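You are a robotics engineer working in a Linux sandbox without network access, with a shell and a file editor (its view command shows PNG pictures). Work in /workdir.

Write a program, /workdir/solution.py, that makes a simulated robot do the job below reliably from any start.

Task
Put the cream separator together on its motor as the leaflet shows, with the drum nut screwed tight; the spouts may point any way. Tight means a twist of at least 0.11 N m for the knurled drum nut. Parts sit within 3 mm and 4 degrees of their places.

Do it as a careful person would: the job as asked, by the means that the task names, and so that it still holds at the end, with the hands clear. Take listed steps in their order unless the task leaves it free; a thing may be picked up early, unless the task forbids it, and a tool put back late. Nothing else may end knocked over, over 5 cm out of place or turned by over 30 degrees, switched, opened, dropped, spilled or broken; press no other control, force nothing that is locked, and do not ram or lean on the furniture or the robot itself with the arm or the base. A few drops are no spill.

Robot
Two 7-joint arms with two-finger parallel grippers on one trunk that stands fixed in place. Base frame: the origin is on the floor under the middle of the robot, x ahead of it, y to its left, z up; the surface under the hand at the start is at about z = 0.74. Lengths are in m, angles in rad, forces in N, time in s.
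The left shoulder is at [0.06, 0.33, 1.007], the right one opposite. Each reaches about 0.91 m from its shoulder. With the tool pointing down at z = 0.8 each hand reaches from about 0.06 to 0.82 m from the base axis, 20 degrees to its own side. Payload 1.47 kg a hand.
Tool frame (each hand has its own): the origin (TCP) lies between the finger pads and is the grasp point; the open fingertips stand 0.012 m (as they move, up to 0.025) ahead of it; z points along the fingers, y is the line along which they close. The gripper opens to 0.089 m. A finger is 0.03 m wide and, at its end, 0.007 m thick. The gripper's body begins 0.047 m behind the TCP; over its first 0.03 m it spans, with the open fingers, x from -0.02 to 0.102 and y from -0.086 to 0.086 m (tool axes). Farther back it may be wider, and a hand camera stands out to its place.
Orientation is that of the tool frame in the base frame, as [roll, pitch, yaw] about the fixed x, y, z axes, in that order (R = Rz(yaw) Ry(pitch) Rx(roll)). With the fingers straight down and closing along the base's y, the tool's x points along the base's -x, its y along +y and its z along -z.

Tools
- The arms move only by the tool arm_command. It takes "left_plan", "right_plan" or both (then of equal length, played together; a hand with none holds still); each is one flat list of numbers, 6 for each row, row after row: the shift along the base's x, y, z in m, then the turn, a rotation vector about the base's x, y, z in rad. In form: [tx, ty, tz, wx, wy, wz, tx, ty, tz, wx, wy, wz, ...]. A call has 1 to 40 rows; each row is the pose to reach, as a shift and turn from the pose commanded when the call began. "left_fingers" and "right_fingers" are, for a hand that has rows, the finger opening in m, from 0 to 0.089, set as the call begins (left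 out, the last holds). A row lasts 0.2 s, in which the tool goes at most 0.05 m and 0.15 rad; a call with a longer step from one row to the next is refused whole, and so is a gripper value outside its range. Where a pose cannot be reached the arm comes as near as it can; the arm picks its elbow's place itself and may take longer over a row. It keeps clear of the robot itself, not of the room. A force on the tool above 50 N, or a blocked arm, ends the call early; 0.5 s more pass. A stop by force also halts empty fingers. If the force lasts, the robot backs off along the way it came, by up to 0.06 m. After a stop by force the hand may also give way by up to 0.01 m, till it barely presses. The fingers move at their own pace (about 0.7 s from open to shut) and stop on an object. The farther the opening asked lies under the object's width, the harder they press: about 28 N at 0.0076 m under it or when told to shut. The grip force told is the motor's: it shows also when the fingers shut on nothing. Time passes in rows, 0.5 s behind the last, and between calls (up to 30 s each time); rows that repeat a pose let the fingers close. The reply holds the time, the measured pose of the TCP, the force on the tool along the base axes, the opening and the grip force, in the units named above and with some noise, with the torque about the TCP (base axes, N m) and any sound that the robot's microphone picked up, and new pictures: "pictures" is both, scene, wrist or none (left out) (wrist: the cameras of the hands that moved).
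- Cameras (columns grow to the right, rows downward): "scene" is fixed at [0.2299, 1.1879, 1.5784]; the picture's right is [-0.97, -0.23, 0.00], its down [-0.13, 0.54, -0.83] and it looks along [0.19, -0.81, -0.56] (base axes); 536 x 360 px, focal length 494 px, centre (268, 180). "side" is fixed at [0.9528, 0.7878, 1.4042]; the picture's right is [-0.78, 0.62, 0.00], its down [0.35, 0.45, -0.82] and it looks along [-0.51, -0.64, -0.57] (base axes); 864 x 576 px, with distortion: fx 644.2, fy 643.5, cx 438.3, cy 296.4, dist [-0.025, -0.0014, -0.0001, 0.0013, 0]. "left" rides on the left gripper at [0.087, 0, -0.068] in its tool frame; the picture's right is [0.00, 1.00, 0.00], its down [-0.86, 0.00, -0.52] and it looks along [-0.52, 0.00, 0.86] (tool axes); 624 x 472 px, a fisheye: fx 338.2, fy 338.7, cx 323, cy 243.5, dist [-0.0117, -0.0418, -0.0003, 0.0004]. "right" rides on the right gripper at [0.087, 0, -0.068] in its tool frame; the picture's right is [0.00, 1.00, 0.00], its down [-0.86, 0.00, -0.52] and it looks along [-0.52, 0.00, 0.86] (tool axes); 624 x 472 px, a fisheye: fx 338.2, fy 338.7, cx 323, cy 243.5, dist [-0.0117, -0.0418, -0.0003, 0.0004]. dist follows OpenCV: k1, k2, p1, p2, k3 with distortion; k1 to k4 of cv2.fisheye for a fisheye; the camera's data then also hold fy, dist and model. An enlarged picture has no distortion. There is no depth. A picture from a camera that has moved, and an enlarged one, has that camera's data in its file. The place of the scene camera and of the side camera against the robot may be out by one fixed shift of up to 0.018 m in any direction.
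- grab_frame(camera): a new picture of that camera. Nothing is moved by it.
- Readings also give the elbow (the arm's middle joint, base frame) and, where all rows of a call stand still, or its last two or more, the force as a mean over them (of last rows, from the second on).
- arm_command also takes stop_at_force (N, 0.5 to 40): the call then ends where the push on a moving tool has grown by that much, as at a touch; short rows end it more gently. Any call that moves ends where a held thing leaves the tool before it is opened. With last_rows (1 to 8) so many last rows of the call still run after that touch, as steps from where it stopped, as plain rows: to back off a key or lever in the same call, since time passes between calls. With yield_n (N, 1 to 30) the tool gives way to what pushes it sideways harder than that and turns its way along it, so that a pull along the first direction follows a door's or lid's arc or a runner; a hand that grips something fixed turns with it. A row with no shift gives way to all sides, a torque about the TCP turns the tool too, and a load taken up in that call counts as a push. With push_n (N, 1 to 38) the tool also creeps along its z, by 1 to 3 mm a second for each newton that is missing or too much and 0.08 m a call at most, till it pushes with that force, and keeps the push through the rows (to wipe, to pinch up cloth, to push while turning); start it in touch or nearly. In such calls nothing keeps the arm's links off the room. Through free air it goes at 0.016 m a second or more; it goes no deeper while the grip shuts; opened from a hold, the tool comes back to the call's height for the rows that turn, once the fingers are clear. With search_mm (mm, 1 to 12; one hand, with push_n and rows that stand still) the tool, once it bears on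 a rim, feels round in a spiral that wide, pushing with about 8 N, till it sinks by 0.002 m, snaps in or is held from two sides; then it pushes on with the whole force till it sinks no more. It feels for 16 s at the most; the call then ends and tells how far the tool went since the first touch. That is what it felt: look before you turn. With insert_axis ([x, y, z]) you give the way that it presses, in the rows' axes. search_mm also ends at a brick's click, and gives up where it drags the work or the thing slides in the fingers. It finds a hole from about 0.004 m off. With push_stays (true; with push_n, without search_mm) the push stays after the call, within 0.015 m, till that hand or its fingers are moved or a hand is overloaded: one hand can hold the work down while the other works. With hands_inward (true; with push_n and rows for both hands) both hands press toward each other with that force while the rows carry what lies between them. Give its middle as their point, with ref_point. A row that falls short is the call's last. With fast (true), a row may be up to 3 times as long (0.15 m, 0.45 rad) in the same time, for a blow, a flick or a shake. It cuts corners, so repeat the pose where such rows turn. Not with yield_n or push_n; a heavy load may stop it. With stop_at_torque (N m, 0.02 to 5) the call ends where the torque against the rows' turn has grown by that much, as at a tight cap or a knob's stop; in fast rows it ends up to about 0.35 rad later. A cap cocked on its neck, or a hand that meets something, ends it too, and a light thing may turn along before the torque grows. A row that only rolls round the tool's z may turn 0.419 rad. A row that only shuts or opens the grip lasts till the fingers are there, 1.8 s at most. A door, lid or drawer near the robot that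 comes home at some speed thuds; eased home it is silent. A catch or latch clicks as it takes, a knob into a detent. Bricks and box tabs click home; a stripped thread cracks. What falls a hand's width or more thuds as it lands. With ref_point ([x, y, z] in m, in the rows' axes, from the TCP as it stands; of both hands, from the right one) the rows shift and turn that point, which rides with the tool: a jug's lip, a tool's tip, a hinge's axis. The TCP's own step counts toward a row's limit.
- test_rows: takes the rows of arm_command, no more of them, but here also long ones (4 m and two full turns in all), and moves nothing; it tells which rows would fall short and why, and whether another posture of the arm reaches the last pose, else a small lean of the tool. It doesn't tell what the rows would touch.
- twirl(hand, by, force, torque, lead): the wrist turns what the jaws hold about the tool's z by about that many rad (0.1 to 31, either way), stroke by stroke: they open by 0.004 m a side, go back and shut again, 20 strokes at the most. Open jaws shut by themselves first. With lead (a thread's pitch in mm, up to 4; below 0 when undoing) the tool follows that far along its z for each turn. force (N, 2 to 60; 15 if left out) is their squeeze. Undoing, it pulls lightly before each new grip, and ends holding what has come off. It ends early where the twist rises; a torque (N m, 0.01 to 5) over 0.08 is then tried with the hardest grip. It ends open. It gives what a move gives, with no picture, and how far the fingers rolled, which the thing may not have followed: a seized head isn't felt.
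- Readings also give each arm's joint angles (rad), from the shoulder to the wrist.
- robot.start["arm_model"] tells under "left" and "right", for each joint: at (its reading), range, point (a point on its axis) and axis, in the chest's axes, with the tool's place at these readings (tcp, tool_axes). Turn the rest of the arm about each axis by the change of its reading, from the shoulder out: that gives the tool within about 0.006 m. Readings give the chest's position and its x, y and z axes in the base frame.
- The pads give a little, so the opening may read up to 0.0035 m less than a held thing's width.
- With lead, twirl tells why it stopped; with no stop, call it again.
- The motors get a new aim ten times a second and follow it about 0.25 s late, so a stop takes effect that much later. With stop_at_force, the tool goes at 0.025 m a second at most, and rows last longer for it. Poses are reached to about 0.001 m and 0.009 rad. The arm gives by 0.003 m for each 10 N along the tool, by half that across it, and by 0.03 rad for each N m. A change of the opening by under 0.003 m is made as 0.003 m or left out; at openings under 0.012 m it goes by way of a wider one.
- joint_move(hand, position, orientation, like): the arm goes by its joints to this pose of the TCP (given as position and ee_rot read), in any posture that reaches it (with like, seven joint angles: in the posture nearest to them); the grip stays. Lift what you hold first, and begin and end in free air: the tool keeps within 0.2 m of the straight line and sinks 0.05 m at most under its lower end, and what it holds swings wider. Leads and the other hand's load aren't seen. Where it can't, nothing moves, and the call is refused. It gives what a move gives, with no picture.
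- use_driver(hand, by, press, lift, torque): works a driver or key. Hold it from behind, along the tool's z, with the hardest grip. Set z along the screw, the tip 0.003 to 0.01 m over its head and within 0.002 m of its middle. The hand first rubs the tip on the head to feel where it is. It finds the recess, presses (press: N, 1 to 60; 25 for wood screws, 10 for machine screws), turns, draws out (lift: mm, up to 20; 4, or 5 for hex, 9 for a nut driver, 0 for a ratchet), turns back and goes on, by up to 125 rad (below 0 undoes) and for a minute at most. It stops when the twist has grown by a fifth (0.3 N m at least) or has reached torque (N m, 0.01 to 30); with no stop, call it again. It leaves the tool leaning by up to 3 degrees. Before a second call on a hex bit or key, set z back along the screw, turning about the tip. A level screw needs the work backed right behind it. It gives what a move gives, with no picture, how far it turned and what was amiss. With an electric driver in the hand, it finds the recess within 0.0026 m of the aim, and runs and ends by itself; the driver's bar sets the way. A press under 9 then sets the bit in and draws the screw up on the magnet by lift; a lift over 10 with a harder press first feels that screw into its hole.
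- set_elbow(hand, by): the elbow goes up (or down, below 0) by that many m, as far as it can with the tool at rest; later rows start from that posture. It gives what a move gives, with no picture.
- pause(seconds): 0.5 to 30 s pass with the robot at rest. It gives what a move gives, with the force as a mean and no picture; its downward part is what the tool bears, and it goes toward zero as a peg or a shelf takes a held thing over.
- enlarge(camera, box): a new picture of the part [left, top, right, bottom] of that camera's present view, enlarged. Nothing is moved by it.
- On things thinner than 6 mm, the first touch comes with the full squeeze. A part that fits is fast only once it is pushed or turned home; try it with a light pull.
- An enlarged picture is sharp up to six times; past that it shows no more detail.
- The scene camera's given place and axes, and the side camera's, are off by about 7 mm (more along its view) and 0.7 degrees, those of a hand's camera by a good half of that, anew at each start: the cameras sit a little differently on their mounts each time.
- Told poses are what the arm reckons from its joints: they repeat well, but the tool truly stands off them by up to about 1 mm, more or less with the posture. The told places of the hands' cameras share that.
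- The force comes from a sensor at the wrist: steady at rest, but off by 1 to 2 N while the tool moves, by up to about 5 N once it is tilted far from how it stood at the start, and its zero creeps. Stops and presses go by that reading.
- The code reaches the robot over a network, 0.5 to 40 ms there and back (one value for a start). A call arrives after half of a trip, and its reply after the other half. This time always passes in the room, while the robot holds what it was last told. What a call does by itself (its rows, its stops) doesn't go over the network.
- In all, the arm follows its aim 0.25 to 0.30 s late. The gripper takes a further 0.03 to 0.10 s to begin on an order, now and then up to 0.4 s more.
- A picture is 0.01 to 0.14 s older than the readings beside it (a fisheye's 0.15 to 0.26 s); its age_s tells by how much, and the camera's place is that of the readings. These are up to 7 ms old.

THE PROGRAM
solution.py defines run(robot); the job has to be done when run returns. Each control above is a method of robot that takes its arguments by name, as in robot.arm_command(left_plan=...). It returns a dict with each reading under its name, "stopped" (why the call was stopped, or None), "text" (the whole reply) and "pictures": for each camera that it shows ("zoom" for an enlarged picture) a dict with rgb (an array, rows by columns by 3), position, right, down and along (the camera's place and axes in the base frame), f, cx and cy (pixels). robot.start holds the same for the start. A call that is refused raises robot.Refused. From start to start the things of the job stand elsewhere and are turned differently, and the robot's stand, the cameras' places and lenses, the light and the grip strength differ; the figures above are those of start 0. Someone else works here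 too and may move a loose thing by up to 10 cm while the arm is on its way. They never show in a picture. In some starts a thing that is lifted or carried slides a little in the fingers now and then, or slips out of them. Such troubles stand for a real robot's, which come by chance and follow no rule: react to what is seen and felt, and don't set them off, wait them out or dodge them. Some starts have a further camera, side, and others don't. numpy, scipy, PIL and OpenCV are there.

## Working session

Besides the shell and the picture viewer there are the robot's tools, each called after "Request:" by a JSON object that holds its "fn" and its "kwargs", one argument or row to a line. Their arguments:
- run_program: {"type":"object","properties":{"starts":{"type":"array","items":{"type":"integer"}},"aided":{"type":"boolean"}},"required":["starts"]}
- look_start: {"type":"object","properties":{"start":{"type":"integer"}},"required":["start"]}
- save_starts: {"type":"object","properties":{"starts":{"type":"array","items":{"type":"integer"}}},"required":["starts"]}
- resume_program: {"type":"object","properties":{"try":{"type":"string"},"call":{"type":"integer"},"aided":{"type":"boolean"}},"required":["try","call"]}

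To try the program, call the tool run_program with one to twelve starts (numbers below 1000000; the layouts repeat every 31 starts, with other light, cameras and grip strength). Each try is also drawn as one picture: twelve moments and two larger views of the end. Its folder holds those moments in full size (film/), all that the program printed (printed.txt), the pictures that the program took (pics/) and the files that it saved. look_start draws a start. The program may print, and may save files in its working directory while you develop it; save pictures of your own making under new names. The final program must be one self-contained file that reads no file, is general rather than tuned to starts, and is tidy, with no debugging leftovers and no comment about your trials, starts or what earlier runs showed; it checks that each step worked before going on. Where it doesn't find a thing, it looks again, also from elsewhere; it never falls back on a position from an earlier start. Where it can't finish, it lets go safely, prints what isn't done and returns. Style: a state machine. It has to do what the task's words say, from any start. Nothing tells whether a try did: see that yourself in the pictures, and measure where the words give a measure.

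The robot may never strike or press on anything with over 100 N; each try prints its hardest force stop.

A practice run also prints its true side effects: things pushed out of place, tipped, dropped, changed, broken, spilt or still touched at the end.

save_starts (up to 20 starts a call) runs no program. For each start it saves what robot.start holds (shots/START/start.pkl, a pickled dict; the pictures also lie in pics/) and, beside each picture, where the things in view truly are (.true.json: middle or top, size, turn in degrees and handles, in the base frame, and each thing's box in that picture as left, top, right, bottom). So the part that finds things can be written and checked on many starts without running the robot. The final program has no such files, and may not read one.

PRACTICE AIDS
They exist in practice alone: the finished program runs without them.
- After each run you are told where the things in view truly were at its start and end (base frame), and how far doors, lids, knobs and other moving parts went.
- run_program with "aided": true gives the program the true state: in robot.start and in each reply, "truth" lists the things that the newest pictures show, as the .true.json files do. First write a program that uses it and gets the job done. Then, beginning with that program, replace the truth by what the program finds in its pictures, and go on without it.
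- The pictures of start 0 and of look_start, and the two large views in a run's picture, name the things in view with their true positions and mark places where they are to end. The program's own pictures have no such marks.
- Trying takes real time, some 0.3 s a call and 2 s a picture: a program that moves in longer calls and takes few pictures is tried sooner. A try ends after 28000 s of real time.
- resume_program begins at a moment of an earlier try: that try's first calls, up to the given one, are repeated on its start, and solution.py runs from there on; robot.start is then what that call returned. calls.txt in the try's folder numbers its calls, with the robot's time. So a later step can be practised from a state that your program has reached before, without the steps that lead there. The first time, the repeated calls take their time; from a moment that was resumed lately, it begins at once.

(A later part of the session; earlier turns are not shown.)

```bash
cd /workdir && cat dev/t_plan.py && sed -n 1,260p dev/p1_vision.py
```

```text
import sys,time; sys.path.insert(0,'/workdir')
from sol import *; from tl import *
NAMES={'drum base':BASE,'drum cone':CONE,'drum hood':HOOD,'skim milk spout':SKIM,'cream spout':CREAM,'float chamber':CHAMBER,'float':FLOAT,'milk hopper':HOPPER,'hopper plug':PLUG,'knurled drum nut':NUT,'round block':BLOCK}
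def tbodies(T):
    o=[]
    for t in T:
        if t['name'] not in NAMES: continue
        c=np.array(t['centre'][:2]); b=Body(NAMES[t['name']],[0,0,t['foot_top_z'][0]])
        if 'spout' in t['name']:
            a=np.radians(t['yaw']); c=c-np.array([np.cos(a),np.sin(a)])*(t['size'][0]-0.117)/2; b.pipe=a
        b.foot[:2]=c; o.append(b)
    return o
class R:
    def __init__(s,n): s.start=start(n)
def setq(arm,q):
    p,A,_,_=arm.chain.forward(q); r=arm.link.readings; r[arm.side+'_position']=p; r[arm.side+'_ee_rot']=Rotation.from_matrix(A).as_euler('xyz'); r[arm.side+'_joint angles']=q
LEGS=[0]
def jump(s,p,A,q): LEGS[0]+=1; setq(s,q)
Arm.jump=jump
def setup(n):
    j=Job(R(n)); m=find([a.view(a.lens) for a in j.arms],MOTOR); f=np.r_[np.round((m.foot[:2]-[0.035,0.025])/0.05)*0.05+[0.035,0.025],TABLE]
    j.bench=B=Bench(Body(MOTOR,f)); j.planner=Planner(j.arms,B); B.loose=tbodies(truth(n)); B.sides=(f[1]-0.61,f[1]+0.63); B.back[:]=f[0]+0.42; B.table[B.xs<f[0]-0.25]=False; B.table[B.xs>f[0]+0.245]=False; B.back[np.abs(B.ys-f[1])<0.33]=f[0]+0.245
    for a in j.arms: a.motor=f
    return j
def rest(j):
    p=j.plan; a=p.arm; st=p.step
    pos,ax=j.planner.resting(a,st,j.held_body(),j.load(a)); j.travel(a,pos+0.05*UP,ax); hb=j.held_body(); j.held=None; j.rested=hb
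    j.bench.loose.append(Body(st.shape,[*hb.foot[:2],TABLE],pipe=hb.pipe)); return hb.foot
def play(j):
    B=j.bench; f=B.motor.foot; o=[]
    for a in j.arms: j.park(a)
    while j.steps:
      try:
        j.choose(); p=j.plan; st=p.step; b=p.body
        a=p.arm; j.park(j.planner.other(a)); pos,ax=st.grip(b,p.pick,p.lean,p.side); a.link.readings[a.side+'_opening']=st.gap; LEGS[0]=0
        j.travel(a,pos+st.hover(b),ax); room=B.clearance(a.chain.balls(a.chain.solve(pos,ax),st.gap),[b]); B.loose.remove(b); j.hold(b.moved(st.hover(b))); a.link.readings[a.side+'_opening']=st.width
        if p.shift: o.append('SHIFT %s %s%g/%.1f -> %s'%(st.shape.name,a.side[0],p.lean,p.cost,(rest(j)-f)[:2].round(2))); continue
        j.carry(); hb=j.held_body(); j.held=None
        o.append('%s:%s%g/%.1f%s'%(st.shape.name.split()[-1][:4],a.side[0],p.lean,p.cost,'(%.0f)'%(room*1e3) if room<0.02 else ''))
        if st.shape in (NUT,PLUG):
            u=j.planner.upright(st,Body(st.shape,f+st.guided*UP)); a=u.arm; phi=u.place; o.append('U'+a.side[0])
            if st.shape is NUT:
                j.park(a); br=j.planner.other(a); bs=j.planner.brakes(br); br.link.readings[br.side+'_opening']=0; t,ax,out=bs[0]; j.travel(br,t+0.06*out,ax); setq(br,br.chain.solve(t,ax))
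                pos,ax=st.grip(Body(NUT,f+st.seat*UP),phi,0); j.travel(a,pos+0.05*UP,ax); o.append('B%d'%len(bs)); setq(br,br.chain.solve(t+0.06*out,br.axes))
        B.stack.append(Body(st.shape,f+st.home*UP,pipe=hb.pipe)); j.steps.pop(0); j.troubles=0
      except (Trouble,IndexError) as e:
        st=j.steps.pop(0); o.append('**%s %r**'%(st.shape.name,e)); j.held=None; j.troubles=0
        B.loose=[x for x in B.loose if x.shape is not st.shape or st.shape is CONE]
    return o
if __name__=='__main__':
  import sol; sol.print=lambda *a:None
  for n in map(int,sys.argv[1:]):
    j=setup(n); t0=time.time(); o=play(j)
    print(n,j.bench.motor.foot[:2].round(3),' '.join(o),'%.0fs'%(time.time()-t0),flush=True)
"""Puts the cream separator together on its motor, in the order of the leaflet.

Every part is a body of revolution.  The hand cameras find the parts by the
edges of their profiles, and a state machine picks, carries, seats and checks
them one by one.  Lengths are in metres and angles in radians unless marked.
"""
import copy
import itertools
from dataclasses import dataclass, fields

import cv2
import numpy as np
from scipy import ndimage, optimize, spatial
from scipy.spatial.transform import Rotation

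MM = 0.001
TABLE = 0.74
UP = np.array([0.0, 0.0, 1.0])
CELL, TILE = 2.5 * MM, 24       # the search grid on the table, and the cells to a tile's side
SURE = 0.5                      # share of its edges that a picture shows of a body that is where expected
CLEAR = 0.6                     # the same for a body that might be anywhere
PIPE_HEIGHT = 17 * MM           # of a pipe's middle over its spout's foot


def unit(v):
    return v / np.linalg.norm(v, axis=-1, keepdims=True)


def turn(vector):
    return Rotation.from_rotvec(vector).as_matrix()


def heading(angle):
    return np.array([np.cos(angle), np.sin(angle), 0.0])


def apart(a, b):
    """Distance of two points as seen from above."""
    return float(np.hypot(a[0] - b[0], a[1] - b[1]))


def grid(*axes):
    return np.stack(np.meshgrid(*axes, indexing="ij"), -1).reshape(-1, len(axes))


def span(reach, step):
    n = int(np.ceil(reach / step - 1e-9))
    return np.arange(-n, n + 1) * step


# ------------------------------------------------------------------ shapes

class Shape:
    """A body of revolution.  The profile, as (radius, height) in mm, runs up
    the outside and down the inside; `soft` names its corners that are round,
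    and `pipe` is how far a pipe reaches out from its axis."""

    def __init__(self, name, tint, profile, soft=(), pipe=0):
        self.name, self.tint, self.soft, self.pipe = name, tint, soft, pipe * MM
        self.profile = np.array(profile, float) * MM
        self.radius, self.height = self.profile.max(0)
        step = np.diff(self.profile, axis=0)
        self.normals = unit(np.c_[step[:, 1], -step[:, 0]])

    def outline(self, eye, spacing):
        """Points and tangents of the edges seen from `eye`, in its own frame."""
        points, tangents = [], []
        far, toward = np.hypot(eye[0], eye[1]) + 1e-9, np.arctan2(eye[1], eye[0])
        for i, (r, z) in enumerate(self.profile):
            a = np.linspace(0, 2 * np.pi, int(2 * np.pi * r / spacing), endpoint=False) + i
            if i in self.soft:
                before, after = (n[0] * (far * np.cos(a - toward) - r) + n[1] * (eye[2] - z)
                                 for n in (self.normals[i - 1], self.normals[i]))
                a = a[before * after < 0]
            points.append(np.c_[r * np.cos(a), r * np.sin(a), np.full(len(a), z)])
            tangents.append(np.c_[-np.sin(a), np.cos(a), np.zeros(len(a))])
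        for low, high, n in zip(self.profile, self.profile[1:], self.normals):
            count = int(np.linalg.norm(high - low) / spacing)
            if n[0] < 0.1 or count == 0:
                continue
            grazing = (n[0] * low[0] - n[1] * (eye[2] - low[1])) / (n[0] * far)
            if abs(grazing) < 1:
                r, z = (low + np.outer((np.arange(count) + 0.5) / count, high - low)).T
                for a in toward + np.arccos(grazing) * np.array([1, -1]):
                    points.append(np.outer(r, heading(a)) + np.outer(z, UP))
                    along = unit((high - low)[0] * heading(a) + (high - low)[1] * UP)
                    tangents.append(np.tile(along, (count, 1)))
        points, tangents = np.vstack(points), np.vstack(tangents)
        seen = ~self.hides(points, eye)
        return points[seen], tangents[seen]

    def hides(self, points, eye):
        """Which of the points this body hides from `eye`, in its own frame."""
        d = unit(eye - points)
        hidden = np.zeros(len(points), bool)
        for (r1, z1), (r2, z2) in zip(self.profile, self.profile[1:]):
            if z1 == z2:
                t = (z1 - points[:, 2]) / (d[:, 2] + 1e-12)
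                r = np.hypot(*(points[:, :2] + t[:, None] * d[:, :2]).T)
                hidden |= (t > 0.4 * MM) & (r > min(r1, r2)) & (r < max(r1, r2))
                continue
            slope = (r2 - r1) / (z2 - z1)
            r = r1 + slope * (points[:, 2] - z1)
            a = d[:, 0] ** 2 + d[:, 1] ** 2 - (slope * d[:, 2]) ** 2 + 1e-12
            b = (points[:, :2] * d[:, :2]).sum(1) - r * slope * d[:, 2]
            square = b * b - a * ((points[:, :2] ** 2).sum(1) - r * r)
            for sign in (1, -1):
                t = (sign * np.sqrt(np.maximum(square, 0)) - b) / a
                z = points[:, 2] + t * d[:, 2]
                hidden |= (square > 0) & (t > 0.4 * MM) & (z > min(z1, z2)) & (z < max(z1, z2))
        return hidden

    def skin(self, count=16):
        """Points spread over the faces, in its own frame."""
        area = (self.profile[:-1, 0] + self.profile[1:, 0]) \
            * np.linalg.norm(np.diff(self.profile, axis=0), axis=1)
        total = np.r_[0, np.cumsum(area)]
        share = (np.arange(count * count) + 0.5) / count ** 2 * total[-1]
        r, z = (np.interp(share, total, column) for column in self.profile.T)
        a = np.arange(len(r)) * 2.4
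        return np.c_[r * np.cos(a), r * np.sin(a), z]

    def marks(self, spacing):
        """Points (radius, height) along the profile."""
        return np.vstack([np.linspace(a, b, int(np.linalg.norm(b - a) / spacing) + 2)
                          for a, b in zip(self.profile, self.profile[1:])])

    def roof(self, radii):
        """How high it rises at these distances from its axis."""
        r, z = self.marks(0.5 * MM).T
        highest = np.full(int(self.radius / MM) + 2, -np.inf)
        np.maximum.at(highest, (r / MM).astype(int), z)
        return highest[np.minimum(radii / MM, len(highest) - 1).astype(int)]

    def resting_tilts(self):
        """The tilts at which it may lie on a flat top."""
        corners = np.vstack([self.profile, [0, self.height], [0, 0], [self.profile[0, 0], 0]])
        hull = spatial.ConvexHull(corners)
        long = np.linalg.norm(np.diff(corners[hull.simplices], axis=1)[:, 0], axis=1) > 8 * MM
        return {0.0, *np.round(np.arccos(-hull.equations[long & (hull.equations[:, 0] > -0.5), 1]), 2)}


MOTOR = Shape("motor", "pale", [
    (77, 0), (77, 6), (77.5, 12), (69.2, 48), (67, 55.4), (61, 60), (53, 60.3), (53, 92),
    (48.5, 92), (47, 90.4), (47, 60), (12, 60), (12, 64), (5, 64), (5, 84), (3.2, 88), (0, 88)],
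    soft=(1, 2, 3, 4, 5, 14))
# Posts (distance from the axis, radius, height) that enclose one of its three feet, or the start of its cord.
BRACKET = np.array([(72, 17, 28), (90, 19, 9)]) * MM
BASE = Shape("drum base", "pale", [
    (0, 0), (36, 0), (36, 7.4), (32.2, 8.2), (12.5, 8.6), (12.5, 23.8), (11.7, 24.7), (9, 24.7),
    (9.1, 73.8), (7.5, 75.7), (0, 75.7)], soft=(7,))
CONE = Shape("drum cone", "pale", [
    (12, 15.5), (30.7, 0), (13, 17.4), (13, 23), (12.2, 24.2), (10.6, 24.2), (9.5, 23.2),
    (9.5, 15.2)])
HOOD = Shape("drum hood", "pale", [
    (35.6, 0), (35.6, 29), (15.5, 49.1), (15.5, 56), (14.7, 57.1), (10.6, 57.1), (9.5, 56.1),
    (9.5, 48.3)])
NUT = Shape("drum nut", "yellow", [
    (10.5, 0), (15, 0), (15.9, 1), (15.9, 12), (15, 13), (10.5, 13), (9.5, 12), (9.5, 1), (10.5, 0)])
SKIM = Shape("skim milk spout", "blue", [
    (58, 6.5), (58, 32), (56, 32), (55, 30.7), (55, 9), (41.5, 9), (41.3, 19), (39, 18.8),
    (39, 6)], pipe=125)
CREAM = Shape("cream spout", "yellow", [
    (58, 6.5), (58, 32), (56, 32), (55, 30.7), (55, 9), (31.5, 9), (31.3, 19), (29, 18.8),
    (29, 6)], pipe=107)
CHAMBER = Shape("float chamber", "pale", [
    (58, 6), (58, 10), (36.3, 10), (36.1, 34), (33.8, 34), (33, 32.6), (33, 10), (2.8, 10)],
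    soft=(4, 6))
FLOAT = Shape("float", "red", [(0, 0), (28.3, 0), (28.5, 11.6), (27, 13.1), (0, 13.1)])
HOPPER = Shape("milk hopper", "pale", [
    (41, 7), (75.1, 35.4), (75.1, 58), (73.8, 58), (73.8, 36.6), (40, 9.6), (10.8, 9.6),
    (10.2, 25.6), (7, 25.6), (5.8, 23.7), (5.8, 10)])
PLUG = Shape("hopper plug", "black", [
    (0, 0), (3.2, 0), (4.9, 2.3), (4.9, 14.5), (8, 14.5), (8, 18), (4.4, 18), (4.4, 45.5),
    (9, 45.5), (11, 47.7), (11, 61), (10.3, 62.5), (8.2, 64), (0, 64)],
    soft=(1, 2, 3, 6, 7, 8, 9, 10, 11, 12))
BLOCK = Shape("round block", "wood", [(24, 0), (24, 19), (23.2, 20), (6.7, 20), (5.7, 19), (5.7, 5)])

# Bounds on redness, blueness and brightness, each as a logarithm against the table's.
TINTS = {"pale": ((-0.7, -0.25, -0.7), (0.0, 0.35, 1.5)),
         "yellow": ((-0.5, -1.8, -0.9), (0.25, -0.25, 1.5)),
         "blue": ((-1.3, 0.2, -0.9), (-0.3, 0.9, 1.0)),
         "red": ((0.05, -0.3, -0.2), (1.2, 0.35, 1.5)),
         "black": ((-0.6, -0.3, -2.0), (0.3, 0.35, -0.25)),
         "wood": ((-0.4, -0.35, -0.2), (-0.05, 0.05, 0.8))}


@dataclass(eq=False)
class Body:
    """A shape somewhere: `foot` is the lower end of its axis."""
    shape: Shape
    foot: np.ndarray
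    axis: np.ndarray = None
    score: float = 0.0
    pipe: float = None

    def __post_init__(self):
        self.foot = np.array(self.foot, float)
        self.axis = UP if self.axis is None else unit(np.array(self.axis, float))

    @property
    def frame(self):
        x = unit(np.cross(np.eye(3)[np.argmin(np.abs(self.axis))], self.axis))
        return np.c_[x, np.cross(self.axis, x), self.axis]

    @property
    def tilt(self):
        return float(np.arccos(np.clip(self.axis[2], -1, 1)))

    @property
    def fallen(self):
        """Whether it does not stand squarely on the table."""
        return self.tilt > 0.06 or self.foot[2] > TABLE + 3 * MM

    @property
    def middle(self):
        return self.at(self.shape.height / 2)

    def at(self, height):
        return self.foot + self.axis * height

    def moved(self, shift, twist=np.zeros(3), pivot=np.zeros(3)):
        rotation = turn(twist)
        return Body(self.shape, pivot + shift + rotation @ (self.foot - pivot),
                    rotation @ self.axis, self.score, self.pipe)

    def overturn(self):
        """Swaps its two ends."""
        self.foot, self.axis = self.at(self.shape.height), -self.axis

    def outline(self, eye, spacing):
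        frame = self.frame
        points, tangents = self.shape.outline((eye - self.foot) @ frame, spacing)
        return self.foot + points @ frame.T, tangents @ frame.T

    def hides(self, points, eye):
        frame = self.frame
        return self.shape.hides((points - self.foot) @ frame, (eye - self.foot) @ frame)

    def rings(self, count=24):
        a = np.linspace(0, 2 * np.pi, count, endpoint=False)
        own = [np.c_[r * np.cos(a), r * np.sin(a), np.full(count, z)] for r, z in self.shape.profile]
        return self.foot + np.vstack(own) @ self.frame.T

    def points(self):
        """Points all over it, and round its foot."""
        sole = self.rings()[:24] - self.shape.profile[0, 1] * self.axis
        return np.vstack([sole, self.rings(), self.foot + self.shape.skin() @ self.frame.T])


# ------------------------------------------------------------------ pictures

def fingertip(opening):
    """How far the fingertips stand ahead of the TCP."""
    return np.sqrt(0.055 ** 2 - (opening / 2 - 0.0085) ** 2) - 0.0297


def hand_boxes(opening):
    """Corners (low, high) in the tool frame of what a hand's camera sees of the hand."""
    w, tip = opening / 2, fingertip(opening)
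```

```bash
cd /workdir && sed -n 260,645p dev/p1_vision.py
```

```text
    w, tip = opening / 2, fingertip(opening)
    boxes = [((-0.03, -0.055, -0.15), (0.03, 0.055, -0.046))]
    for x, near, far, back, front in ((0.017, -0.001, 0.009, 0.042, -0.001),
                                      (0.011, 0.0, 0.017, 0.042, 0.007),
                                      (0.016, -0.01, 0.045, 0.11, 0.038)):
        boxes.append(((-x, w + near, tip - back), (x, w + far, tip - front)))
        boxes.append(((-x, -w - far, tip - back), (x, -w - near, tip - front)))
    return np.array(boxes)


class View:
    """A picture from a hand's camera.  `mount` corrects the told place of the
    camera: a shift and a turn in the camera's own axes."""
    BINS = 8

    def __init__(self, picture, tool, opening, mount):
        self.picture, self.tool, self.opening = picture, tool, opening
        self.f, self.fy = picture["f"], picture.get("fy", picture["f"])
        self.middle = np.array([picture["cx"], picture["cy"]])
        self.fisheye = picture["dist"] if picture.get("model") == "fisheye" else None
        self.remount(mount)
        self.rgb = picture["rgb"]
        self.size = np.array(self.rgb.shape[1::-1])
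        self.tone = cv2.GaussianBlur(np.sqrt(self.rgb.astype(np.float32) + 4), (0, 0), 0.7)
        self.grain = 0.02 + float(np.median(np.linalg.norm(self.gradient(1), axis=2)))
        self.glare = cv2.erode((self.rgb.min(2) > 250).astype(np.uint8), np.ones((5, 5), np.uint8))
        self.maps = {}

    def gradient(self, across):
        return cv2.Sobel(self.tone, cv2.CV_32F, across, 1 - across) / 8

    def remount(self, mount):
        axes = np.array([self.picture[k] for k in ("right", "down", "along")], float).T
        self.eye = self.picture["position"] + axes @ mount[:3]
        self.axes = axes @ turn(mount[3:])

    def project(self, points):
        c = (np.atleast_2d(points) - self.eye) @ self.axes
        if self.fisheye is None:
            scale = 1 / np.maximum(c[:, 2], 1e-3)
        else:
            r = np.hypot(c[:, 0], c[:, 1]) + 1e-9
            t = np.arctan2(r, c[:, 2])
            bent = t * np.polyval([*self.fisheye[::-1], 1], t * t)
            scale = np.where(t < 1.25, bent, 10) / r
        return self.middle + c[:, :2] * scale[:, None] * [self.f, self.fy]

    def pixel(self, point):
        """How much a pixel covers at a point."""
        return np.linalg.norm(point - self.eye) / self.f

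    def shows(self, points, pixels):
        """Which points lie in the picture and are not behind the hand."""
        good = ((pixels > 3) & (pixels < self.size - 4)).all(1)
        if self.fisheye is not None:
            good &= np.linalg.norm(pixels - self.middle, axis=1) < 0.92 * self.f
        position, axes = self.tool
        eye = (self.eye - position) @ axes
        rays = (points - position) @ axes - eye + 1e-12
        for box in hand_boxes(self.opening):
            t = (box[:, None] - eye) / rays
            enter, leave = t.min(0).max(1), t.max(0).min(1)
            good &= ~((enter < leave) & (enter < 1) & (leave > 0))
        return good

    def edges(self, body, spacing, others=()):
        """The body's visible edge points, their pixels and their normals there,
        and what share of its outline they are."""
        points, tangents = body.outline(self.eye, spacing)
        pixels = self.project(points)
        along = unit(self.project(points + 0.1 * MM * tangents) - pixels + 1e-12)
        good = self.shows(points, pixels)
        for other in others:
            good &= ~other.hides(points, self.eye)
        normals = np.c_[-along[:, 1], along[:, 0]]
        return points[good], pixels[good], normals[good], good.sum() / max(len(good), 1)

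    def edge_maps(self, slack):
        """For each direction, how much an edge across it lies within `slack` pixels."""
        slack = int(round(slack))
        if 0 not in self.maps:
            dx, dy = self.gradient(1), self.gradient(0)
            slopes = [np.linalg.norm(dx * float(np.cos(a)) + dy * float(np.sin(a)), axis=2)
                      for a in np.arange(self.BINS) * np.pi / self.BINS]
            maps = []
            for k, slope in enumerate(slopes):
                crest = slope - 0.6 * slopes[k - self.BINS // 2] \
                    - 0.5 * cv2.blur(slope, (9, 9)) - 0.5 * self.grain
                crest = np.maximum(crest, 0)
                maps.append((255 * crest / (crest + 1.5 * self.grain) + 0.5).astype(np.uint8))
            self.maps[0] = np.array(maps)
        if slack not in self.maps:
            disc = cv2.getStructuringElement(cv2.MORPH_ELLIPSE, (2 * slack + 1,) * 2)
            self.maps[slack] = np.array([
                cv2.blur(cv2.dilate(m, disc), (slack | 1,) * 2) for m in self.maps[0]])
        return self.maps[slack]

    def without(self, bodies):
        """This view, blind to the edges that these bodies account for."""
        view, maps = copy.copy(self), self.edge_maps(0).copy()
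        for body in bodies:
            others = [other for other in bodies if other is not body and apart(other.foot, body.foot) < 0.15]
            _, pixels, normals, _ = self.edges(body, 2 * self.pixel(body.foot), others)
            for pixel, k in zip((pixels + 0.5).astype(int).tolist(), self.bins(normals)):
                for near in (k - 1, k, (k + 1) % self.BINS):
                    cv2.circle(maps[near], pixel, 3, 0, -1)
        view.maps = {0: maps}
        return view

    def bins(self, normals):
        return np.round(np.arctan2(normals[:, 1], normals[:, 0]) / np.pi * self.BINS).astype(int) % self.BINS

    def match(self, pixels, normals, slack):
        """Edge strength at pixels (..., n, 2) whose edges have these normals (n, 2)."""
        u = np.clip((pixels + 0.5).astype(np.int32), 0, self.size - 1)
        return self.edge_maps(slack)[self.bins(normals), u[..., 1], u[..., 0]] / np.float32(255)

    def nearest_edges(self, pixels, normals, width):
        """How far along each normal the likeliest edge lies, and how sure that is."""
        s = span(2 * width + 1.5, 0.5)
        along = np.c_[normals[:, 1], -normals[:, 0]]
        line = 0
        for k in (-1.5, 0, 1.5):
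            q = ((pixels + k * along)[:, None] + s[:, None] * normals[:, None]).astype(np.float32)
            line = line + cv2.remap(self.tone, q[..., 0], q[..., 1], cv2.INTER_LINEAR,
                                    borderMode=cv2.BORDER_REPLICATE) / 3
        slope = np.linalg.norm(line[:, 4:] - line[:, :-4], axis=2) / 2
        before, here, after, s = slope[:, :-2], slope[:, 1:-1], slope[:, 2:], s[3:-3]
        peak = np.maximum(here - self.grain, 0) * ((here > before) & (here >= after))
        sure = peak / (peak + 3 * self.grain) * np.exp(-0.5 * (s / width) ** 2)
        best = (np.arange(len(pixels)), sure.argmax(1))
        bend = np.maximum(2 * here[best] - before[best] - after[best], 1e-6)
        return s[best[1]] + np.clip(0.25 * (after[best] - before[best]) / bend, -0.25, 0.25), sure[best]

    def sample(self, image, points):
        u = np.clip((self.project(points) + 0.5).astype(int), 0, self.size - 1)
        return image[u[:, 1], u[:, 0]]

    def tints(self, points):
        """Redness, blueness and brightness at the points, as logarithms."""
        r, g, b = 2 * np.log(self.sample(self.tone, points)).T
        return np.c_[r - g, b - g, np.maximum(np.maximum(r, g), b)]

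    def sees(self, points, others=()):
        good = self.shows(points, self.project(points))
        for other in others:
            good &= ~other.hides(points, self.eye)
        return good

    def cover(self, bodies):
        """The pixels that the bodies take up."""
        mask = np.zeros(self.rgb.shape[:2], np.uint8)
        for body in bodies:
            pixels = np.clip(self.project(body.rings()), -4000, 4000)
            cv2.fillConvexPoly(mask, cv2.convexHull(pixels.astype(np.int32)), 1)
        return mask


# ------------------------------------------------------------------ finding and fitting

def flow(view, points, moves, pivot):
    """Pixel motion (n, 2, k) of the points for each of the moves (k, 6)."""
    here, tiny = view.project(points), 1e-3
    return np.stack([(view.project(points + tiny * (m[:3] + np.cross(m[3:], points - pivot))) - here)
                     / tiny for m in moves], -1)


def rate(view, body, others=()):
    """How well the picture bears out the body (0 to 1), and how much of it is in view.
    A pale body's edges do not count against it where the picture is overexposed."""
    pixel = view.pixel(body.foot)
    points, pixels, normals, share = view.edges(body, max(3 * pixel, 1 * MM), others)
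    if len(pixels) < 8:
        return 0.0, 0.0
    blind = min(view.sample(view.glare, points).mean(), 0.3) * (body.shape.tint == "pale")
    return float(view.match(pixels, normals, 1).mean() / (1 - blind)), share


def scan(view, body, moves, pivot, others=()):
    """Tries poses on ever finer grids.  Each of the moves (k, 6), a shift and a
    turn about the pivot, is as large as the pose may be off in that way."""
    spacing = max(body.shape.radius / 14, 2 * view.pixel(body.foot))
    for _ in range(6):
        points, pixels, normals, _ = view.edges(body, spacing, others)
        if len(points) < 8:
            break
        motion = flow(view, points, moves, pivot)
        slopes = np.einsum("nik,ni->nk", motion, normals)
        squares, mix = np.linalg.eigh(slopes.T @ slopes / len(slopes))
        moves, motion, reach = mix.T @ moves, motion @ mix, np.sqrt(2 * np.abs(squares)) + 1e-6
        step = 1.0
        while np.prod(2 * np.round(reach / step) + 1) > 5000:
            step *= 1.2
        amounts = grid(*[span(step * np.round(r / step), step) / r for r in reach])
        spots = pixels + (amounts @ motion.reshape(-1, len(moves)).T).reshape(len(amounts), -1, 2)
        scores = view.match(spots, normals, max(0.6 * step, 1)).mean(1) - 0.005 * (amounts ** 2).sum(1)
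        body = body.moved(*np.split(amounts[scores.argmax()] @ moves, 2), pivot)
        if step == 1:
            break
        moves = moves * np.minimum(1, 2 * step / reach)[:, None]
    return body


def refine(views, body, moves, pivot, others=(), widths=(3, 2, 1.5, 1.2, 1)):
    """Pulls the body's edges onto those of the pictures.  Each of the moves (k, 6)
    is as large as the pose may be expected to be off in that way."""
    total = np.zeros(len(moves))
    for width in widths:
        marks = []
        for view in views:
            points, pixels, normals, _ = view.edges(body, max(3 * view.pixel(body.foot), 0.7 * MM), others)
            if len(points) >= 8:
                marks.append((*view.nearest_edges(pixels, normals, width),
                              np.einsum("nik,ni->nk", flow(view, points, moves, pivot), normals)))
        if not marks:
            break
        gaps, sure, slopes = map(np.concatenate, zip(*marks))
        step = np.zeros(len(moves))
        for _ in range(3):
            weight = 0.1 * sure / (1 + ((gaps - slopes @ step) / (0.6 * width)) ** 2)
            step = np.linalg.solve(slopes.T @ (slopes * weight[:, None]) + np.eye(len(moves)),
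                                   slopes.T @ (gaps * weight) - total)
        total += step
        body = body.moved(*np.split(step @ moves, 2), pivot)
    body = body.moved(np.zeros(3))
    scores, shares = np.array([rate(view, body, others) for view in views]).T
    body.score = float(scores @ shares / max(shares.sum(), 1e-9))
    return body


def likelier(near, far):
    """Of two fits, the one near what was expected, unless the other is clearly better."""
    return far if far.score > near.score + 0.04 else near


def fit(view, body, moves, pivot, others=()):
    return refine([view], scan(view, body, moves, pivot, others), moves, pivot, others)


def doubts(body, reach, rise, lean):
    """Moves by `reach` sideways, by `rise` up or down, and by `lean` of the body's axis."""
    moves = np.vstack([np.diag([reach, reach, rise, 0, 0, 0])[:3], np.c_[np.zeros((2, 3)), lean * body.frame.T[:2]]])
    return moves[moves.any(1)]


def locate(view, body, reach, others=(), rise=0.7 * MM, lean=0.0):
    """The body near where it is expected."""
    return fit(view, body, doubts(body, reach, rise, lean), body.middle, others)


def relocate(view, body, reach, others=()):
    """A loose body near where it was seen before."""
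    rise, lean = (4 * MM, 0.1) if body.fallen else (0.7 * MM, 0.02)
    return locate(view, body, reach, others, rise, lean)


def glance(view, body, shifts, slack):
    """Rough scores of the body when moved by each of the shifts, and how much of it is then in view."""
    there = body.moved(np.median(shifts, 0))
    points, tangents = there.outline(view.eye, max(body.shape.radius / 5, 4 * MM))
    along = unit(view.project(points + 0.1 * MM * tangents) - view.project(points) + 1e-12)
    spots = view.project((points - there.foot + body.foot + shifts[:, None]).reshape(-1, 3))
    spots = np.clip(spots, 0, view.size - 1).reshape(len(shifts), -1, 2)
    good = open_pixels(view)[spots[..., 1].astype(int), spots[..., 0].astype(int)]
    strength = view.match(spots, np.c_[-along[:, 1], along[:, 0]], slack / view.pixel(there.foot))
    return (strength * good).mean(1), good.mean(1)


def sweep(views, body, corner, where, known):
    """Scores of the body when set down at the marked points of a grid on the table."""
    offsets = (grid(np.arange(TILE), np.arange(TILE)) - (TILE - 1) / 2) * CELL
    sums, weights = np.zeros((2,) + where.shape)
    tiles = np.argwhere(where.reshape(len(where) // TILE, TILE, -1, TILE).any((1, 3)))
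    for view in views:
        free = (1 - view.cover(known)) * open_pixels(view)
        score, weight = np.zeros((2,) + sums.shape)
        for i, j in tiles:
            middle = corner + (np.array([i, j]) * TILE + (TILE - 1) / 2) * CELL
            there = body.moved(np.r_[middle - body.foot[:2], 0])
            pixel = view.pixel(there.foot)
            around = view.project(there.foot)[0]
            if pixel > 2 * MM or (around < -40).any() or (around > view.size + 40).any():
                continue
            points, tangents = there.outline(view.eye, max(body.shape.radius / 5, 3 * MM))
            pixels = view.project(points)
            along = unit(view.project(points + 0.1 * MM * tangents) - pixels + 1e-12)
            motion = flow(view, points, np.eye(6)[:2], there.foot)
            spots = pixels + (offsets @ motion.reshape(-1, 2).T).reshape(len(offsets), -1, 2)
            u = np.clip((spots + 0.5).astype(np.int32), 0, view.size - 1)
            good = free[u[..., 1], u[..., 0]]
            strength = view.match(spots, np.c_[-along[:, 1], along[:, 0]], max(1.3 * MM / pixel, 1))
            cell = np.s_[i * TILE:(i + 1) * TILE, j * TILE:(j + 1) * TILE]
            share = good.mean(1)
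            score[cell] = ((strength * good).mean(1) / np.maximum(share, 0.7)).reshape(TILE, TILE)
            weight[cell] = (share ** 3 * (MM / pixel) ** 3).reshape(TILE, TILE)
        sums += ndimage.maximum_filter(score, 3) * weight
        weights += weight
    return where * sums / np.maximum(weights, 0.1)


def table_tint(view, around, radii):
    points = np.array([[*around[:2], TABLE]]) + np.vstack(
        [r * heading(a) for r in radii for a in np.arange(40) * np.pi / 20])
    good = view.sees(points)
    return np.median(view.tints(points[good] if good.any() else points), 0)


def own_tint(view, body, others=()):
    points = body.foot + body.shape.skin() @ body.frame.T
    good = view.sees(points, [body, *others])
    return np.median(view.tints(points[good] if good.any() else points), 0)


def has_tint(view, body, others=()):
    """Whether a whole picture shows the body's colour there."""
    table = table_tint(view, body.foot, body.shape.radius + np.array([0.015, 0.03, 0.045]))
    low, high = TINTS[body.shape.tint]
    tint = own_tint(view, body, others) - table
    return bool(((tint > low) & (tint < high)).all())


def pipe_bearing(views, body, others=()):
    """Which way a spout's pipe points, from where its colour goes on outside
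    the ring, and how clearly the pictures show that (0 to 1)."""
    angles, radii = np.arange(120) * np.pi / 60, np.linspace(0.075, body.shape.pipe - 0.005, 8)
    points = body.at(PIPE_HEIGHT) + np.vstack([np.outer(radii, heading(a)) for a in angles])
    alike, looks = np.zeros((2, len(points)))
    for view in views:
        if rate(view, body, others)[1] > 0.4 and has_tint(view, body, others):
            unlike = (view.tints(points) - own_tint(view, body, others))[:, :2]
            seen = view.sees(points, [body, *others])
            alike += seen * np.exp(-(unlike ** 2).sum(1) / 0.35 ** 2)
            looks += seen
    alike = (alike / np.maximum(looks, 1)).reshape(len(angles), -1).mean(1)
    alike = ndimage.gaussian_filter1d(alike, 1.5, mode="wrap")
    return float(angles[alike.argmax()]), float(alike.max())


def calibrate(views, motor):
    """The camera's mount, and the motor's place as this arm reckons it, from
    enlarged pictures of the motor taken from several sides and heights."""
    seen = [locate(view, motor, 16 * MM, rise=7 * MM, lean=0.01) for view in views]
    good = [(view, body) for view, body in zip(views, seen) if body.score > SURE]
    if len(good) < 4:
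        return None
    views, seen = zip(*good)
    doubt = np.array([4, 4, 4, 7, 7, 7, 15, 15]) * MM
    guess = np.zeros(8)
    for width in (2, 2, 1.5):
        marks = []
        for view, body in zip(views, seen):
            points, pixels, normals, _ = view.edges(body, 5 * view.pixel(body.foot))
            gaps, sure = view.nearest_edges(pixels, normals, width)
            marks.append((points - body.foot, pixels + gaps[:, None] * normals, normals * sure[:, None]))

        def misses(guess):
            out = [3 * guess / doubt]
            for view, (points, pixels, normals) in zip(views, marks):
                view.remount(guess[:6])
                there = view.project(motor.foot + [*guess[6:], 0] + points)
                out.append(((there - pixels) * normals).sum(1))
            return np.concatenate(out)

        guess = optimize.least_squares(misses, guess, x_scale=doubt, loss="soft_l1", f_scale=2).x
        misses(guess)
        found = motor.moved(np.r_[guess[6:], 0])
        seen = [refine([view], found, np.eye(6)[:3] * MM, found.foot, widths=(5, 3, 2)) for view in views]
    return guess[:6], found.foot


def open_pixels(view):
    """The pixels that look past the hand."""
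    if "open" not in view.maps:
        mask = np.zeros(view.rgb.shape[:2], np.uint8)
        mask[3:-3, 3:-3] = 1
        if view.fisheye is not None:
            rows, columns = np.indices(mask.shape)
            mask[np.hypot(columns - view.middle[0], rows - view.middle[1]) > 0.92 * view.f] = 0
        position, axes = view.tool
        for box in hand_boxes(view.opening):
            points = grid(*np.linspace(*box, 6).T) @ axes.T + position
            points = points[unit(points - view.eye) @ view.axes[:, 2] > 0.35]
            if len(points) > 2:
                cv2.fillConvexPoly(mask, cv2.convexHull(view.project(points).astype(np.int32)), 0)
        view.maps["open"] = mask
    return view.maps["open"]
```

```bash
cd /workdir && cat dev/p2_arm.py; cat dev/dbg.py
```

```text
# ------------------------------------------------------------------ arms

PADS, FINGERS = 14, 20      # so many of the hand's balls are its pads, and its whole fingers


class Trouble(Exception):
    """A step did not go as it should."""


def attitude(phi, lean=0.0):
    """Tool axes with the camera on the side `phi` and the fingers leaning that way."""
    c, s = np.cos(lean), np.sin(lean)
    out = heading(phi)
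    return np.c_[c * out + s * UP, -heading(phi + np.pi / 2), s * out - c * UP]


def camera_side(axes):
    return np.arctan2(axes[0, 1], -axes[1, 1])


def wrapped(angle):
    return (angle + np.pi) % (2 * np.pi) - np.pi


def righting(axis, onto=UP):
    """The least turn that takes `axis` onto another direction."""
    cross = np.cross(axis, onto)
    size = np.linalg.norm(cross) + 1e-12
    return turn(cross / size * np.arctan2(size, axis @ onto))


def hand_balls(opening):
    """The hand as balls in the tool frame, from the fingertips back."""
    w, tip = opening / 2, fingertip(opening)
    finger = [(x, w + 0.0035, tip - 0.005, 0.006) for x in (-0.011, 0, 0.011)] \
        + [(x, w + 0.006, tip - back, 0.010) for x in (-0.007, 0.007) for back in (0.018, 0.033)] \
        + [(0, w + 0.012, tip - 0.05, 0.017), (0, w + 0.024, -0.055, 0.018), (0, 0.04, -0.078, 0.022)]
    balls = [(x, side * y, z, r) for x, y, z, r in finger for side in (1, -1)]
    balls += [(0, y, -0.075, 0.032) for y in (-0.022, 0.022)]
    balls += [(0, y, z, 0.044) for y in (-0.01, 0.01) for z in (-0.11, -0.145)]
    balls += [(0, 0, z, 0.048) for z in (-0.185, -0.225, -0.26)]
    balls += [(-0.042, 0, -0.102, 0.024), (0.056, 0, -0.105, 0.018), (0.093, 0, -0.085, 0.025)]
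    return np.c_[balls, np.zeros(len(balls))]


def gap_between(balls, others):
    gaps = np.linalg.norm(balls[:, None, :3] - others[:, :3], axis=2) - others[:, 3]
    return (gaps.min(1) - balls[:, 3:].sum(1)).min()


class Chain:
    """The kinematics of an arm, kept in the posture with the elbow over the
    line from the shoulder to the wrist."""
    FREE = [0, 1, 3, 4, 5, 6]

    def __init__(self, model, chest):
        self.zero, self.points = np.array(model["at"]), np.array(model["point"])
        self.lines, self.limits = unit(np.array(model["axis"])), np.array(model["range"])
        self.tcp, self.tool = np.array(model["tcp"]), np.array(model["tool_axes"]).T
        self.chest = np.array(chest)
        self.shoulder = self.chest + self.points[0]
        self.cross = np.array([np.cross(np.eye(3), line) for line in self.lines])

    def forward(self, joints):
        """The tool's place and axes, and a point and the direction of each joint's axis."""
        by = (joints - self.zero)[:, None, None]
        turns = np.eye(3) + np.sin(by) * self.cross + (1 - np.cos(by)) * self.cross @ self.cross
        axes, origin, points, lines = np.eye(3), self.chest, [], []
        for rotation, point, line in zip(turns, self.points, self.lines):
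            points.append(axes @ point + origin)
            lines.append(axes @ line)
            origin, axes = origin + axes @ (point - rotation @ point), axes @ rotation
        return axes @ self.tcp + origin, axes @ self.tool, np.array(points), np.array(lines)

    def bearing(self, point):
        return np.arctan2(point[1] - self.shoulder[1], point[0] - self.shoulder[0])

    def solve(self, position, axes):
        """Joint angles for a pose, or None."""
        bearing, sense = self.bearing(position), self.lines[0, 2]
        roll = wrapped(bearing - camera_side(axes))
        seeds = [(0.3, 1.7, 0, 1.0, sense * roll)]
        if axes[2, 2] > -0.6:
            seeds = [(0.3, 2.3, forearm, wrist, roll) for forearm, wrist in
                     ((0, -0.8), (1.3, 1.0), (-1.3, 1.0)) for roll in (0, 1.6, -1.6)]
        for shoulder, *rest in seeds:
            joints = self.descend(np.array([sense * bearing, shoulder, 0, *rest]), position, axes)
            if joints is not None and 0.8 < joints[3] < 2.8 \
                    and ((joints > self.limits[:, 0] + 0.15) & (joints < self.limits[:, 1] - 0.15)).all():
                return joints
        return None

    def descend(self, joints, position, axes):
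        for _ in range(14):
            place, tool, points, lines = self.forward(joints)
            error = np.r_[position - place, 0.3 * Rotation.from_matrix(axes @ tool.T).as_rotvec()]
            if np.abs(error).max() < 0.3 * MM:
                return joints
            slopes = np.c_[np.cross(lines, place - points), 0.3 * lines][self.FREE]
            step = np.linalg.solve(slopes @ slopes.T + 1e-4 * np.eye(6), slopes @ error)
            joints[self.FREE] += step * min(1, 0.5 / np.abs(step).max())
        return None

    def balls(self, joints, opening, load=None):
        """Hand and arm as rows of x, y, z, radius and the radius of a flat disc
        about that ball.  `load` holds more such rows, in the tool frame."""
        position, axes, points, lines = self.forward(joints)
        balls = hand_balls(opening) if load is None else np.vstack([hand_balls(opening), load])
        balls[:, :3] = position + balls[:, :3] @ axes.T
        elbow, wrist = points[3], points[4]
        back = lines[4] * np.sign(lines[4] @ (elbow - wrist))
        forearm = wrist + np.vstack([np.outer([0.04, -0.04], lines[5]), np.outer(np.arange(1, 5) * 0.065, back)])
        return np.vstack([balls, [*elbow, 0.07, 0], [*(elbow + self.shoulder) / 2, 0.07, 0],
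                          *([*point, 0.055, 0] for point in forearm)])


class Link:
    """The robot and its latest readings."""

    def __init__(self, robot):
        self.robot, self.readings = robot, robot.start

    def call(self, control, **arguments):
        try:
            reply = getattr(self.robot, control)(**arguments)
        except self.robot.Refused as refusal:
            raise Trouble(f"{control} was refused: {refusal}") from None
        self.readings = {**self.readings, **reply}
        return reply


class Arm:
    """One arm with its fingers and its camera.  The two arms reckon places a
    little differently, so each keeps its own place of the motor."""

    def __init__(self, link, side):
        self.link, self.side = link, side
        start = link.readings
        self.chain = Chain(start["arm_model"][side], start["chest position"])
        self.mount = np.zeros(6)
        self.lens = start["pictures"][side]
        self.lens_pose = self.position, self.axes
        self.parking = self.chain.shoulder + [0.3, 0, -0.05], attitude(0)
        self.motor = None
        self.settled = True

    def reading(self, name):
        return np.array(self.link.readings[f"{self.side}_{name}"], float)

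    @property
    def position(self):
        return self.reading("position")

    @property
    def axes(self):
        return Rotation.from_euler("xyz", self.reading("ee_rot")).as_matrix()

    @property
    def opening(self):
        return float(self.reading("opening"))

    @property
    def joints(self):
        return self.reading("joint angles")

    def go(self, position, axes):
        """Goes to a pose that is high over all that may stand on the table."""
        joints = self.chain.solve(position, axes)
        if joints is not None:
            self.jump(position, axes, joints)

    def jump(self, position, axes, joints):
        """Goes through free air by the joints, in stages where they turn far."""
        for stage in np.linspace(self.joints, joints, int(np.abs(joints - self.joints).max() / 2) + 2)[1:-1]:
            self.swing(*self.chain.forward(stage)[:2], stage)
        self.swing(position, axes, joints)

    def swing(self, position, axes, joints):
        """One such stage.  Where the robot refuses it, the tool follows the same path in rows."""
        self.settled = False
        try:
            stopped = self.link.call("joint_move", hand=self.side, position=position.tolist(), like=joints.tolist(),
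                                     orientation=Rotation.from_matrix(axes).as_euler("xyz").tolist())["stopped"]
        except Trouble:
            poses = [self.chain.forward(stage)[:2] for stage in np.linspace(self.joints, joints, 5)[1:-1]]
            stopped = next(filter(None, (self.slide(*pose) for pose in [*poses, (position, axes)])), None)
        if stopped:
            raise Trouble(stopped)

    def rows(self, rows, **options):
        self.settled = False
        options[f"{self.side}_plan"] = np.ravel(rows).astype(float).tolist()
        return self.link.call("arm_command", **options)["stopped"]

    def slide(self, position, axes=None, step=0.03, **options):
        """Goes in a straight line.  Returns why it stopped, or None."""
        twist = np.zeros(3) if axes is None else Rotation.from_matrix(axes @ self.axes.T).as_rotvec()
        shift = position - self.position
        count = int(np.ceil(max(np.linalg.norm(shift) / step, np.linalg.norm(twist) / 0.12, 1)))
        count = min(count, 40)
        return self.rows(np.outer(np.arange(1, count + 1) / count, np.r_[shift, twist]), **options)

    def fingers(self, opening):
        self.rows(np.zeros(6), **{f"{self.side}_fingers": float(np.clip(opening, 0, 0.089))})

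    def twirl(self, by, torque, lead):
        """Turns what the jaws hold, stroke by stroke.  Returns why it stopped, or None."""
        self.settled = False
        return self.link.call("twirl", hand=self.side, by=by, force=15, torque=torque, lead=lead)["stopped"]

    def force(self):
        self.settle()
        return self.reading("force")

    def settle(self):
        if not self.settled:
            self.link.call("pause", seconds=0.5)
            self.settled = True

    def told_lens(self, position, axes):
        """The camera's data for a pose of the tool."""
        rotation = axes @ self.lens_pose[1].T
        lens = {**self.lens, **{k: rotation @ self.lens[k] for k in ("right", "down", "along")}}
        lens["position"] = position + rotation @ (self.lens["position"] - self.lens_pose[0])
        return lens

    def view(self, picture):
        return View(picture, (self.position, self.axes), self.opening, self.mount)

    def look(self):
        """The whole picture of the hand's camera."""
        self.settle()
        return self.view(self.link.call("grab_frame", camera=self.side)["pictures"][self.side])

    def zoom(self, points, margin):
        """An enlarged picture that shows these points and a margin round them."""
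        self.settle()
        whole = self.view(self.told_lens(self.position, self.axes))
        pixels = np.clip(whole.project(points), 0, whole.size)
        middle = (pixels.min(0) + pixels.max(0)) / 2
        half = np.ptp(pixels, axis=0).max() / 2 + margin / whole.pixel(points.mean(0))
        half = np.clip(half, 55, whole.size.min() / 2)
        middle = np.clip(middle, half, whole.size - half)
        box = np.r_[middle - half, middle + half].astype(int).tolist()
        return self.view(self.link.call("enlarge", camera=self.side, box=box)["pictures"]["zoom"])


# ---- development only
import pickle, time as _time
np.set_printoptions(precision=2, suppress=True, linewidth=200)
_NAMES={'drum base':BASE,'drum cone':CONE,'drum hood':HOOD,'skim milk spout':SKIM,'cream spout':CREAM,'float chamber':CHAMBER,'float':FLOAT,'milk hopper':HOPPER,'hopper plug':PLUG,'knurled drum nut':NUT,'round block':BLOCK}
_G={'log':[],'n':0}
def _truth(job,shape,near):
    o=[]
    for t in job.link.readings.get('truth',[]):
        if _NAMES.get(t['name']) is shape:
            c=np.array(t['centre'])
            if shape.pipe and t['tilt']<10: c=c-heading(np.radians(t['yaw']))*(shape.pipe-0.058)/2
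            o.append((np.linalg.norm(c-near),'true %s foot %.0f tilt %s yaw %s'%((c[:2]*1e3).round(1),t['foot_top_z'][0]*1e3,t['tilt'],t['yaw'])))
    return min(o)[1] if o else ''
def _b(b): return '%s %s tilt %.1f sc %.2f%s'%(b.shape.name,(b.foot*1e3).round(1),np.degrees(b.tilt),b.score,'' if b.pipe is None else ' pipe %.0f'%np.degrees(wrapped(b.pipe)))
def _wrap(cls,name,after):
    f=getattr(cls,name)
    def g(self,*a,**k):
        r=f(self,*a,**k); after(self,r,*a,**k); return r
    g.__name__=name; setattr(cls,name,g)
def _call(self,r,control,**k):
    _G['n']+=1
    s=r['stopped']
    if s and 'as much as was asked' not in s: print('   [%d %s stopped: %s]'%(_G['n'],control,s[:150]))
    extra=[l for l in r['text'].split('\n') if not l.startswith(('left','right','chest','time','stopped','stops so far'))] if control in('arm_command','joint_move','twirl','pause') else []
    extra=[l for l in extra if l.strip() and 'fingers rolled' not in l and 'stops so far' not in l]
    if extra: print('   [%d %s %s]'%(_G['n'],control,extra))
_wrap(Link,'call',_call)
def _view(self,r,pic):
    if 'along' in pic and pic['rgb'] is not self.lens['rgb']:
        _G['log'].append(dict(n=_G['n'],hand=self.side,pic={k:(v if k!='rgb' else cv2.imencode('.png',v)[1]) for k,v in pic.items()},p=self.position,R=self.axes,opening=self.opening,mount=self.mount,truth=self.link.readings.get('truth'),state=_G.get('state')))
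_wrap(Arm,'view',_view)
def _state(name):
    f=getattr(Job,name)
    def g(self):
        _G['state']=(name,(self.steps[0] if name in('survey','choose','calibrate','find_motor') or not self.plan else self.step).shape.name if self.steps else '')
        if name not in('grip','carry','check','choose','seat'): print('== %s %s call %d t %.0f cpu %.0f'%(*_G['state'],_G['n'],self.link.readings['time'],_time.process_time()))
        return f(self)
    g.__name__=name; setattr(Job,name,g)
for _n in ('find_motor','calibrate','survey','approach','grip','carry','seat','tighten','press','check','recover','finish','regrip','centre','nudge','choose','seek','set_down','revisit','give_up'): _state(_n)
_wrap(Job,'calibrate',lambda s,r:[print('  ',a.side,a.mount*1e3,a.motor*1e3) for a in s.arms])
_wrap(Job,'survey',lambda s,r:([print('  ',_b(b),_truth(s,b.shape,b.foot)) for b in s.bench.loose],print('   sides',np.array(s.bench.sides)-s.bench.motor.foot[1],'back',(s.bench.back-s.bench.motor.foot[0])[::40])))
_wrap(Job,'choose',lambda s,r:print('   plan',s.arm.side,'lean',s.plan.lean,'side',s.plan.side,'phi %.1f %.1f'%(s.plan.pick,s.plan.place)))
_wrap(Job,'approach',lambda s,r:print('   found sc %.2f'%_G.get('lsc',0),_b(s.part),_truth(s,s.part.shape,s.part.foot)))
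_wrap(Bench,'seek',lambda s,r,v,sh,a:(_G['log'].append(dict(n=_G['n'],seek=(len(v),sh.name,a,[(b.shape.name,b.foot,b.axis,b.pipe) for b in s.stack],[(b.shape.name,b.foot,b.axis,b.pipe) for b in s.loose]),state=('seek',''),pic={},truth=None)),print('seek:',r and _b(r),r and (r.middle*1e3).round(),_truth(_G['job'],sh,r.middle if r else a))))
_wrap(Job,'hold',lambda s,r,b:_G.update(sc=b.score))
_loc0=locate
def locate(view,body,reach,*a,**k):
    r=_loc0(view,body,reach,*a,**k); _G['lsc']=r.score
    if (_G.get('state',[''])[0] in('grip','regrip','centre') or reach==9*MM) and r.score<0.65: print('     locate sc %.2f'%r.score,(r.foot-body.foot)*1e3,'tilt %.1f'%np.degrees(r.tilt))
    return r
def _mh(self):
    b=self.held_body(); ok=_mh0(self); c=self.held_body(); c.score=_G['sc']*ok; print('   held',_b(c),'slid(tool)',(c.foot-b.foot)@self.arm.axes*1e3,'open %.1f'%(self.arm.opening*1e3),_truth(self,c.shape,c.foot)); return ok
_mh0=Job.measure_held; Job.measure_held=_mh
def _lg(self,lift): print('   let go at',_b(self.held_body()),'seat %.0f'%((TABLE+self.step.seat)*1e3)); _lg0(self,lift)
_lg0=Job.let_go; Job.let_go=_lg
_wrap(Job,'inspect',lambda s,b,h:print('   seen',_b(b),'err',(b.foot-s.arm.motor-h*UP)*1e3,_truth(s,b.shape,b.foot)))
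_LOG=[]
import builtins as _bi
def print(*a):
    # the full log goes to a file, only notable lines to the reply
    t=' '.join(map(str,a)); _LOG.append(t)
    if not t.startswith(('  ','==')) or 'stopped' in t and 'push on the tool' not in t and 'twist' not in t: _bi.print(t)
def run(robot):
    job=_G['job']=Job(robot)
    try: job.run()
    finally:
        import resource; print('END t %.0f cpu %.0f mem %.0f'%(job.link.readings['time'],_time.process_time(),resource.getrusage(0).ru_maxrss/1e3)); pickle.dump(_G['log'],open('log.pkl','wb')); open('full.txt','w').write('\n'.join(_LOG)+'\n')
```

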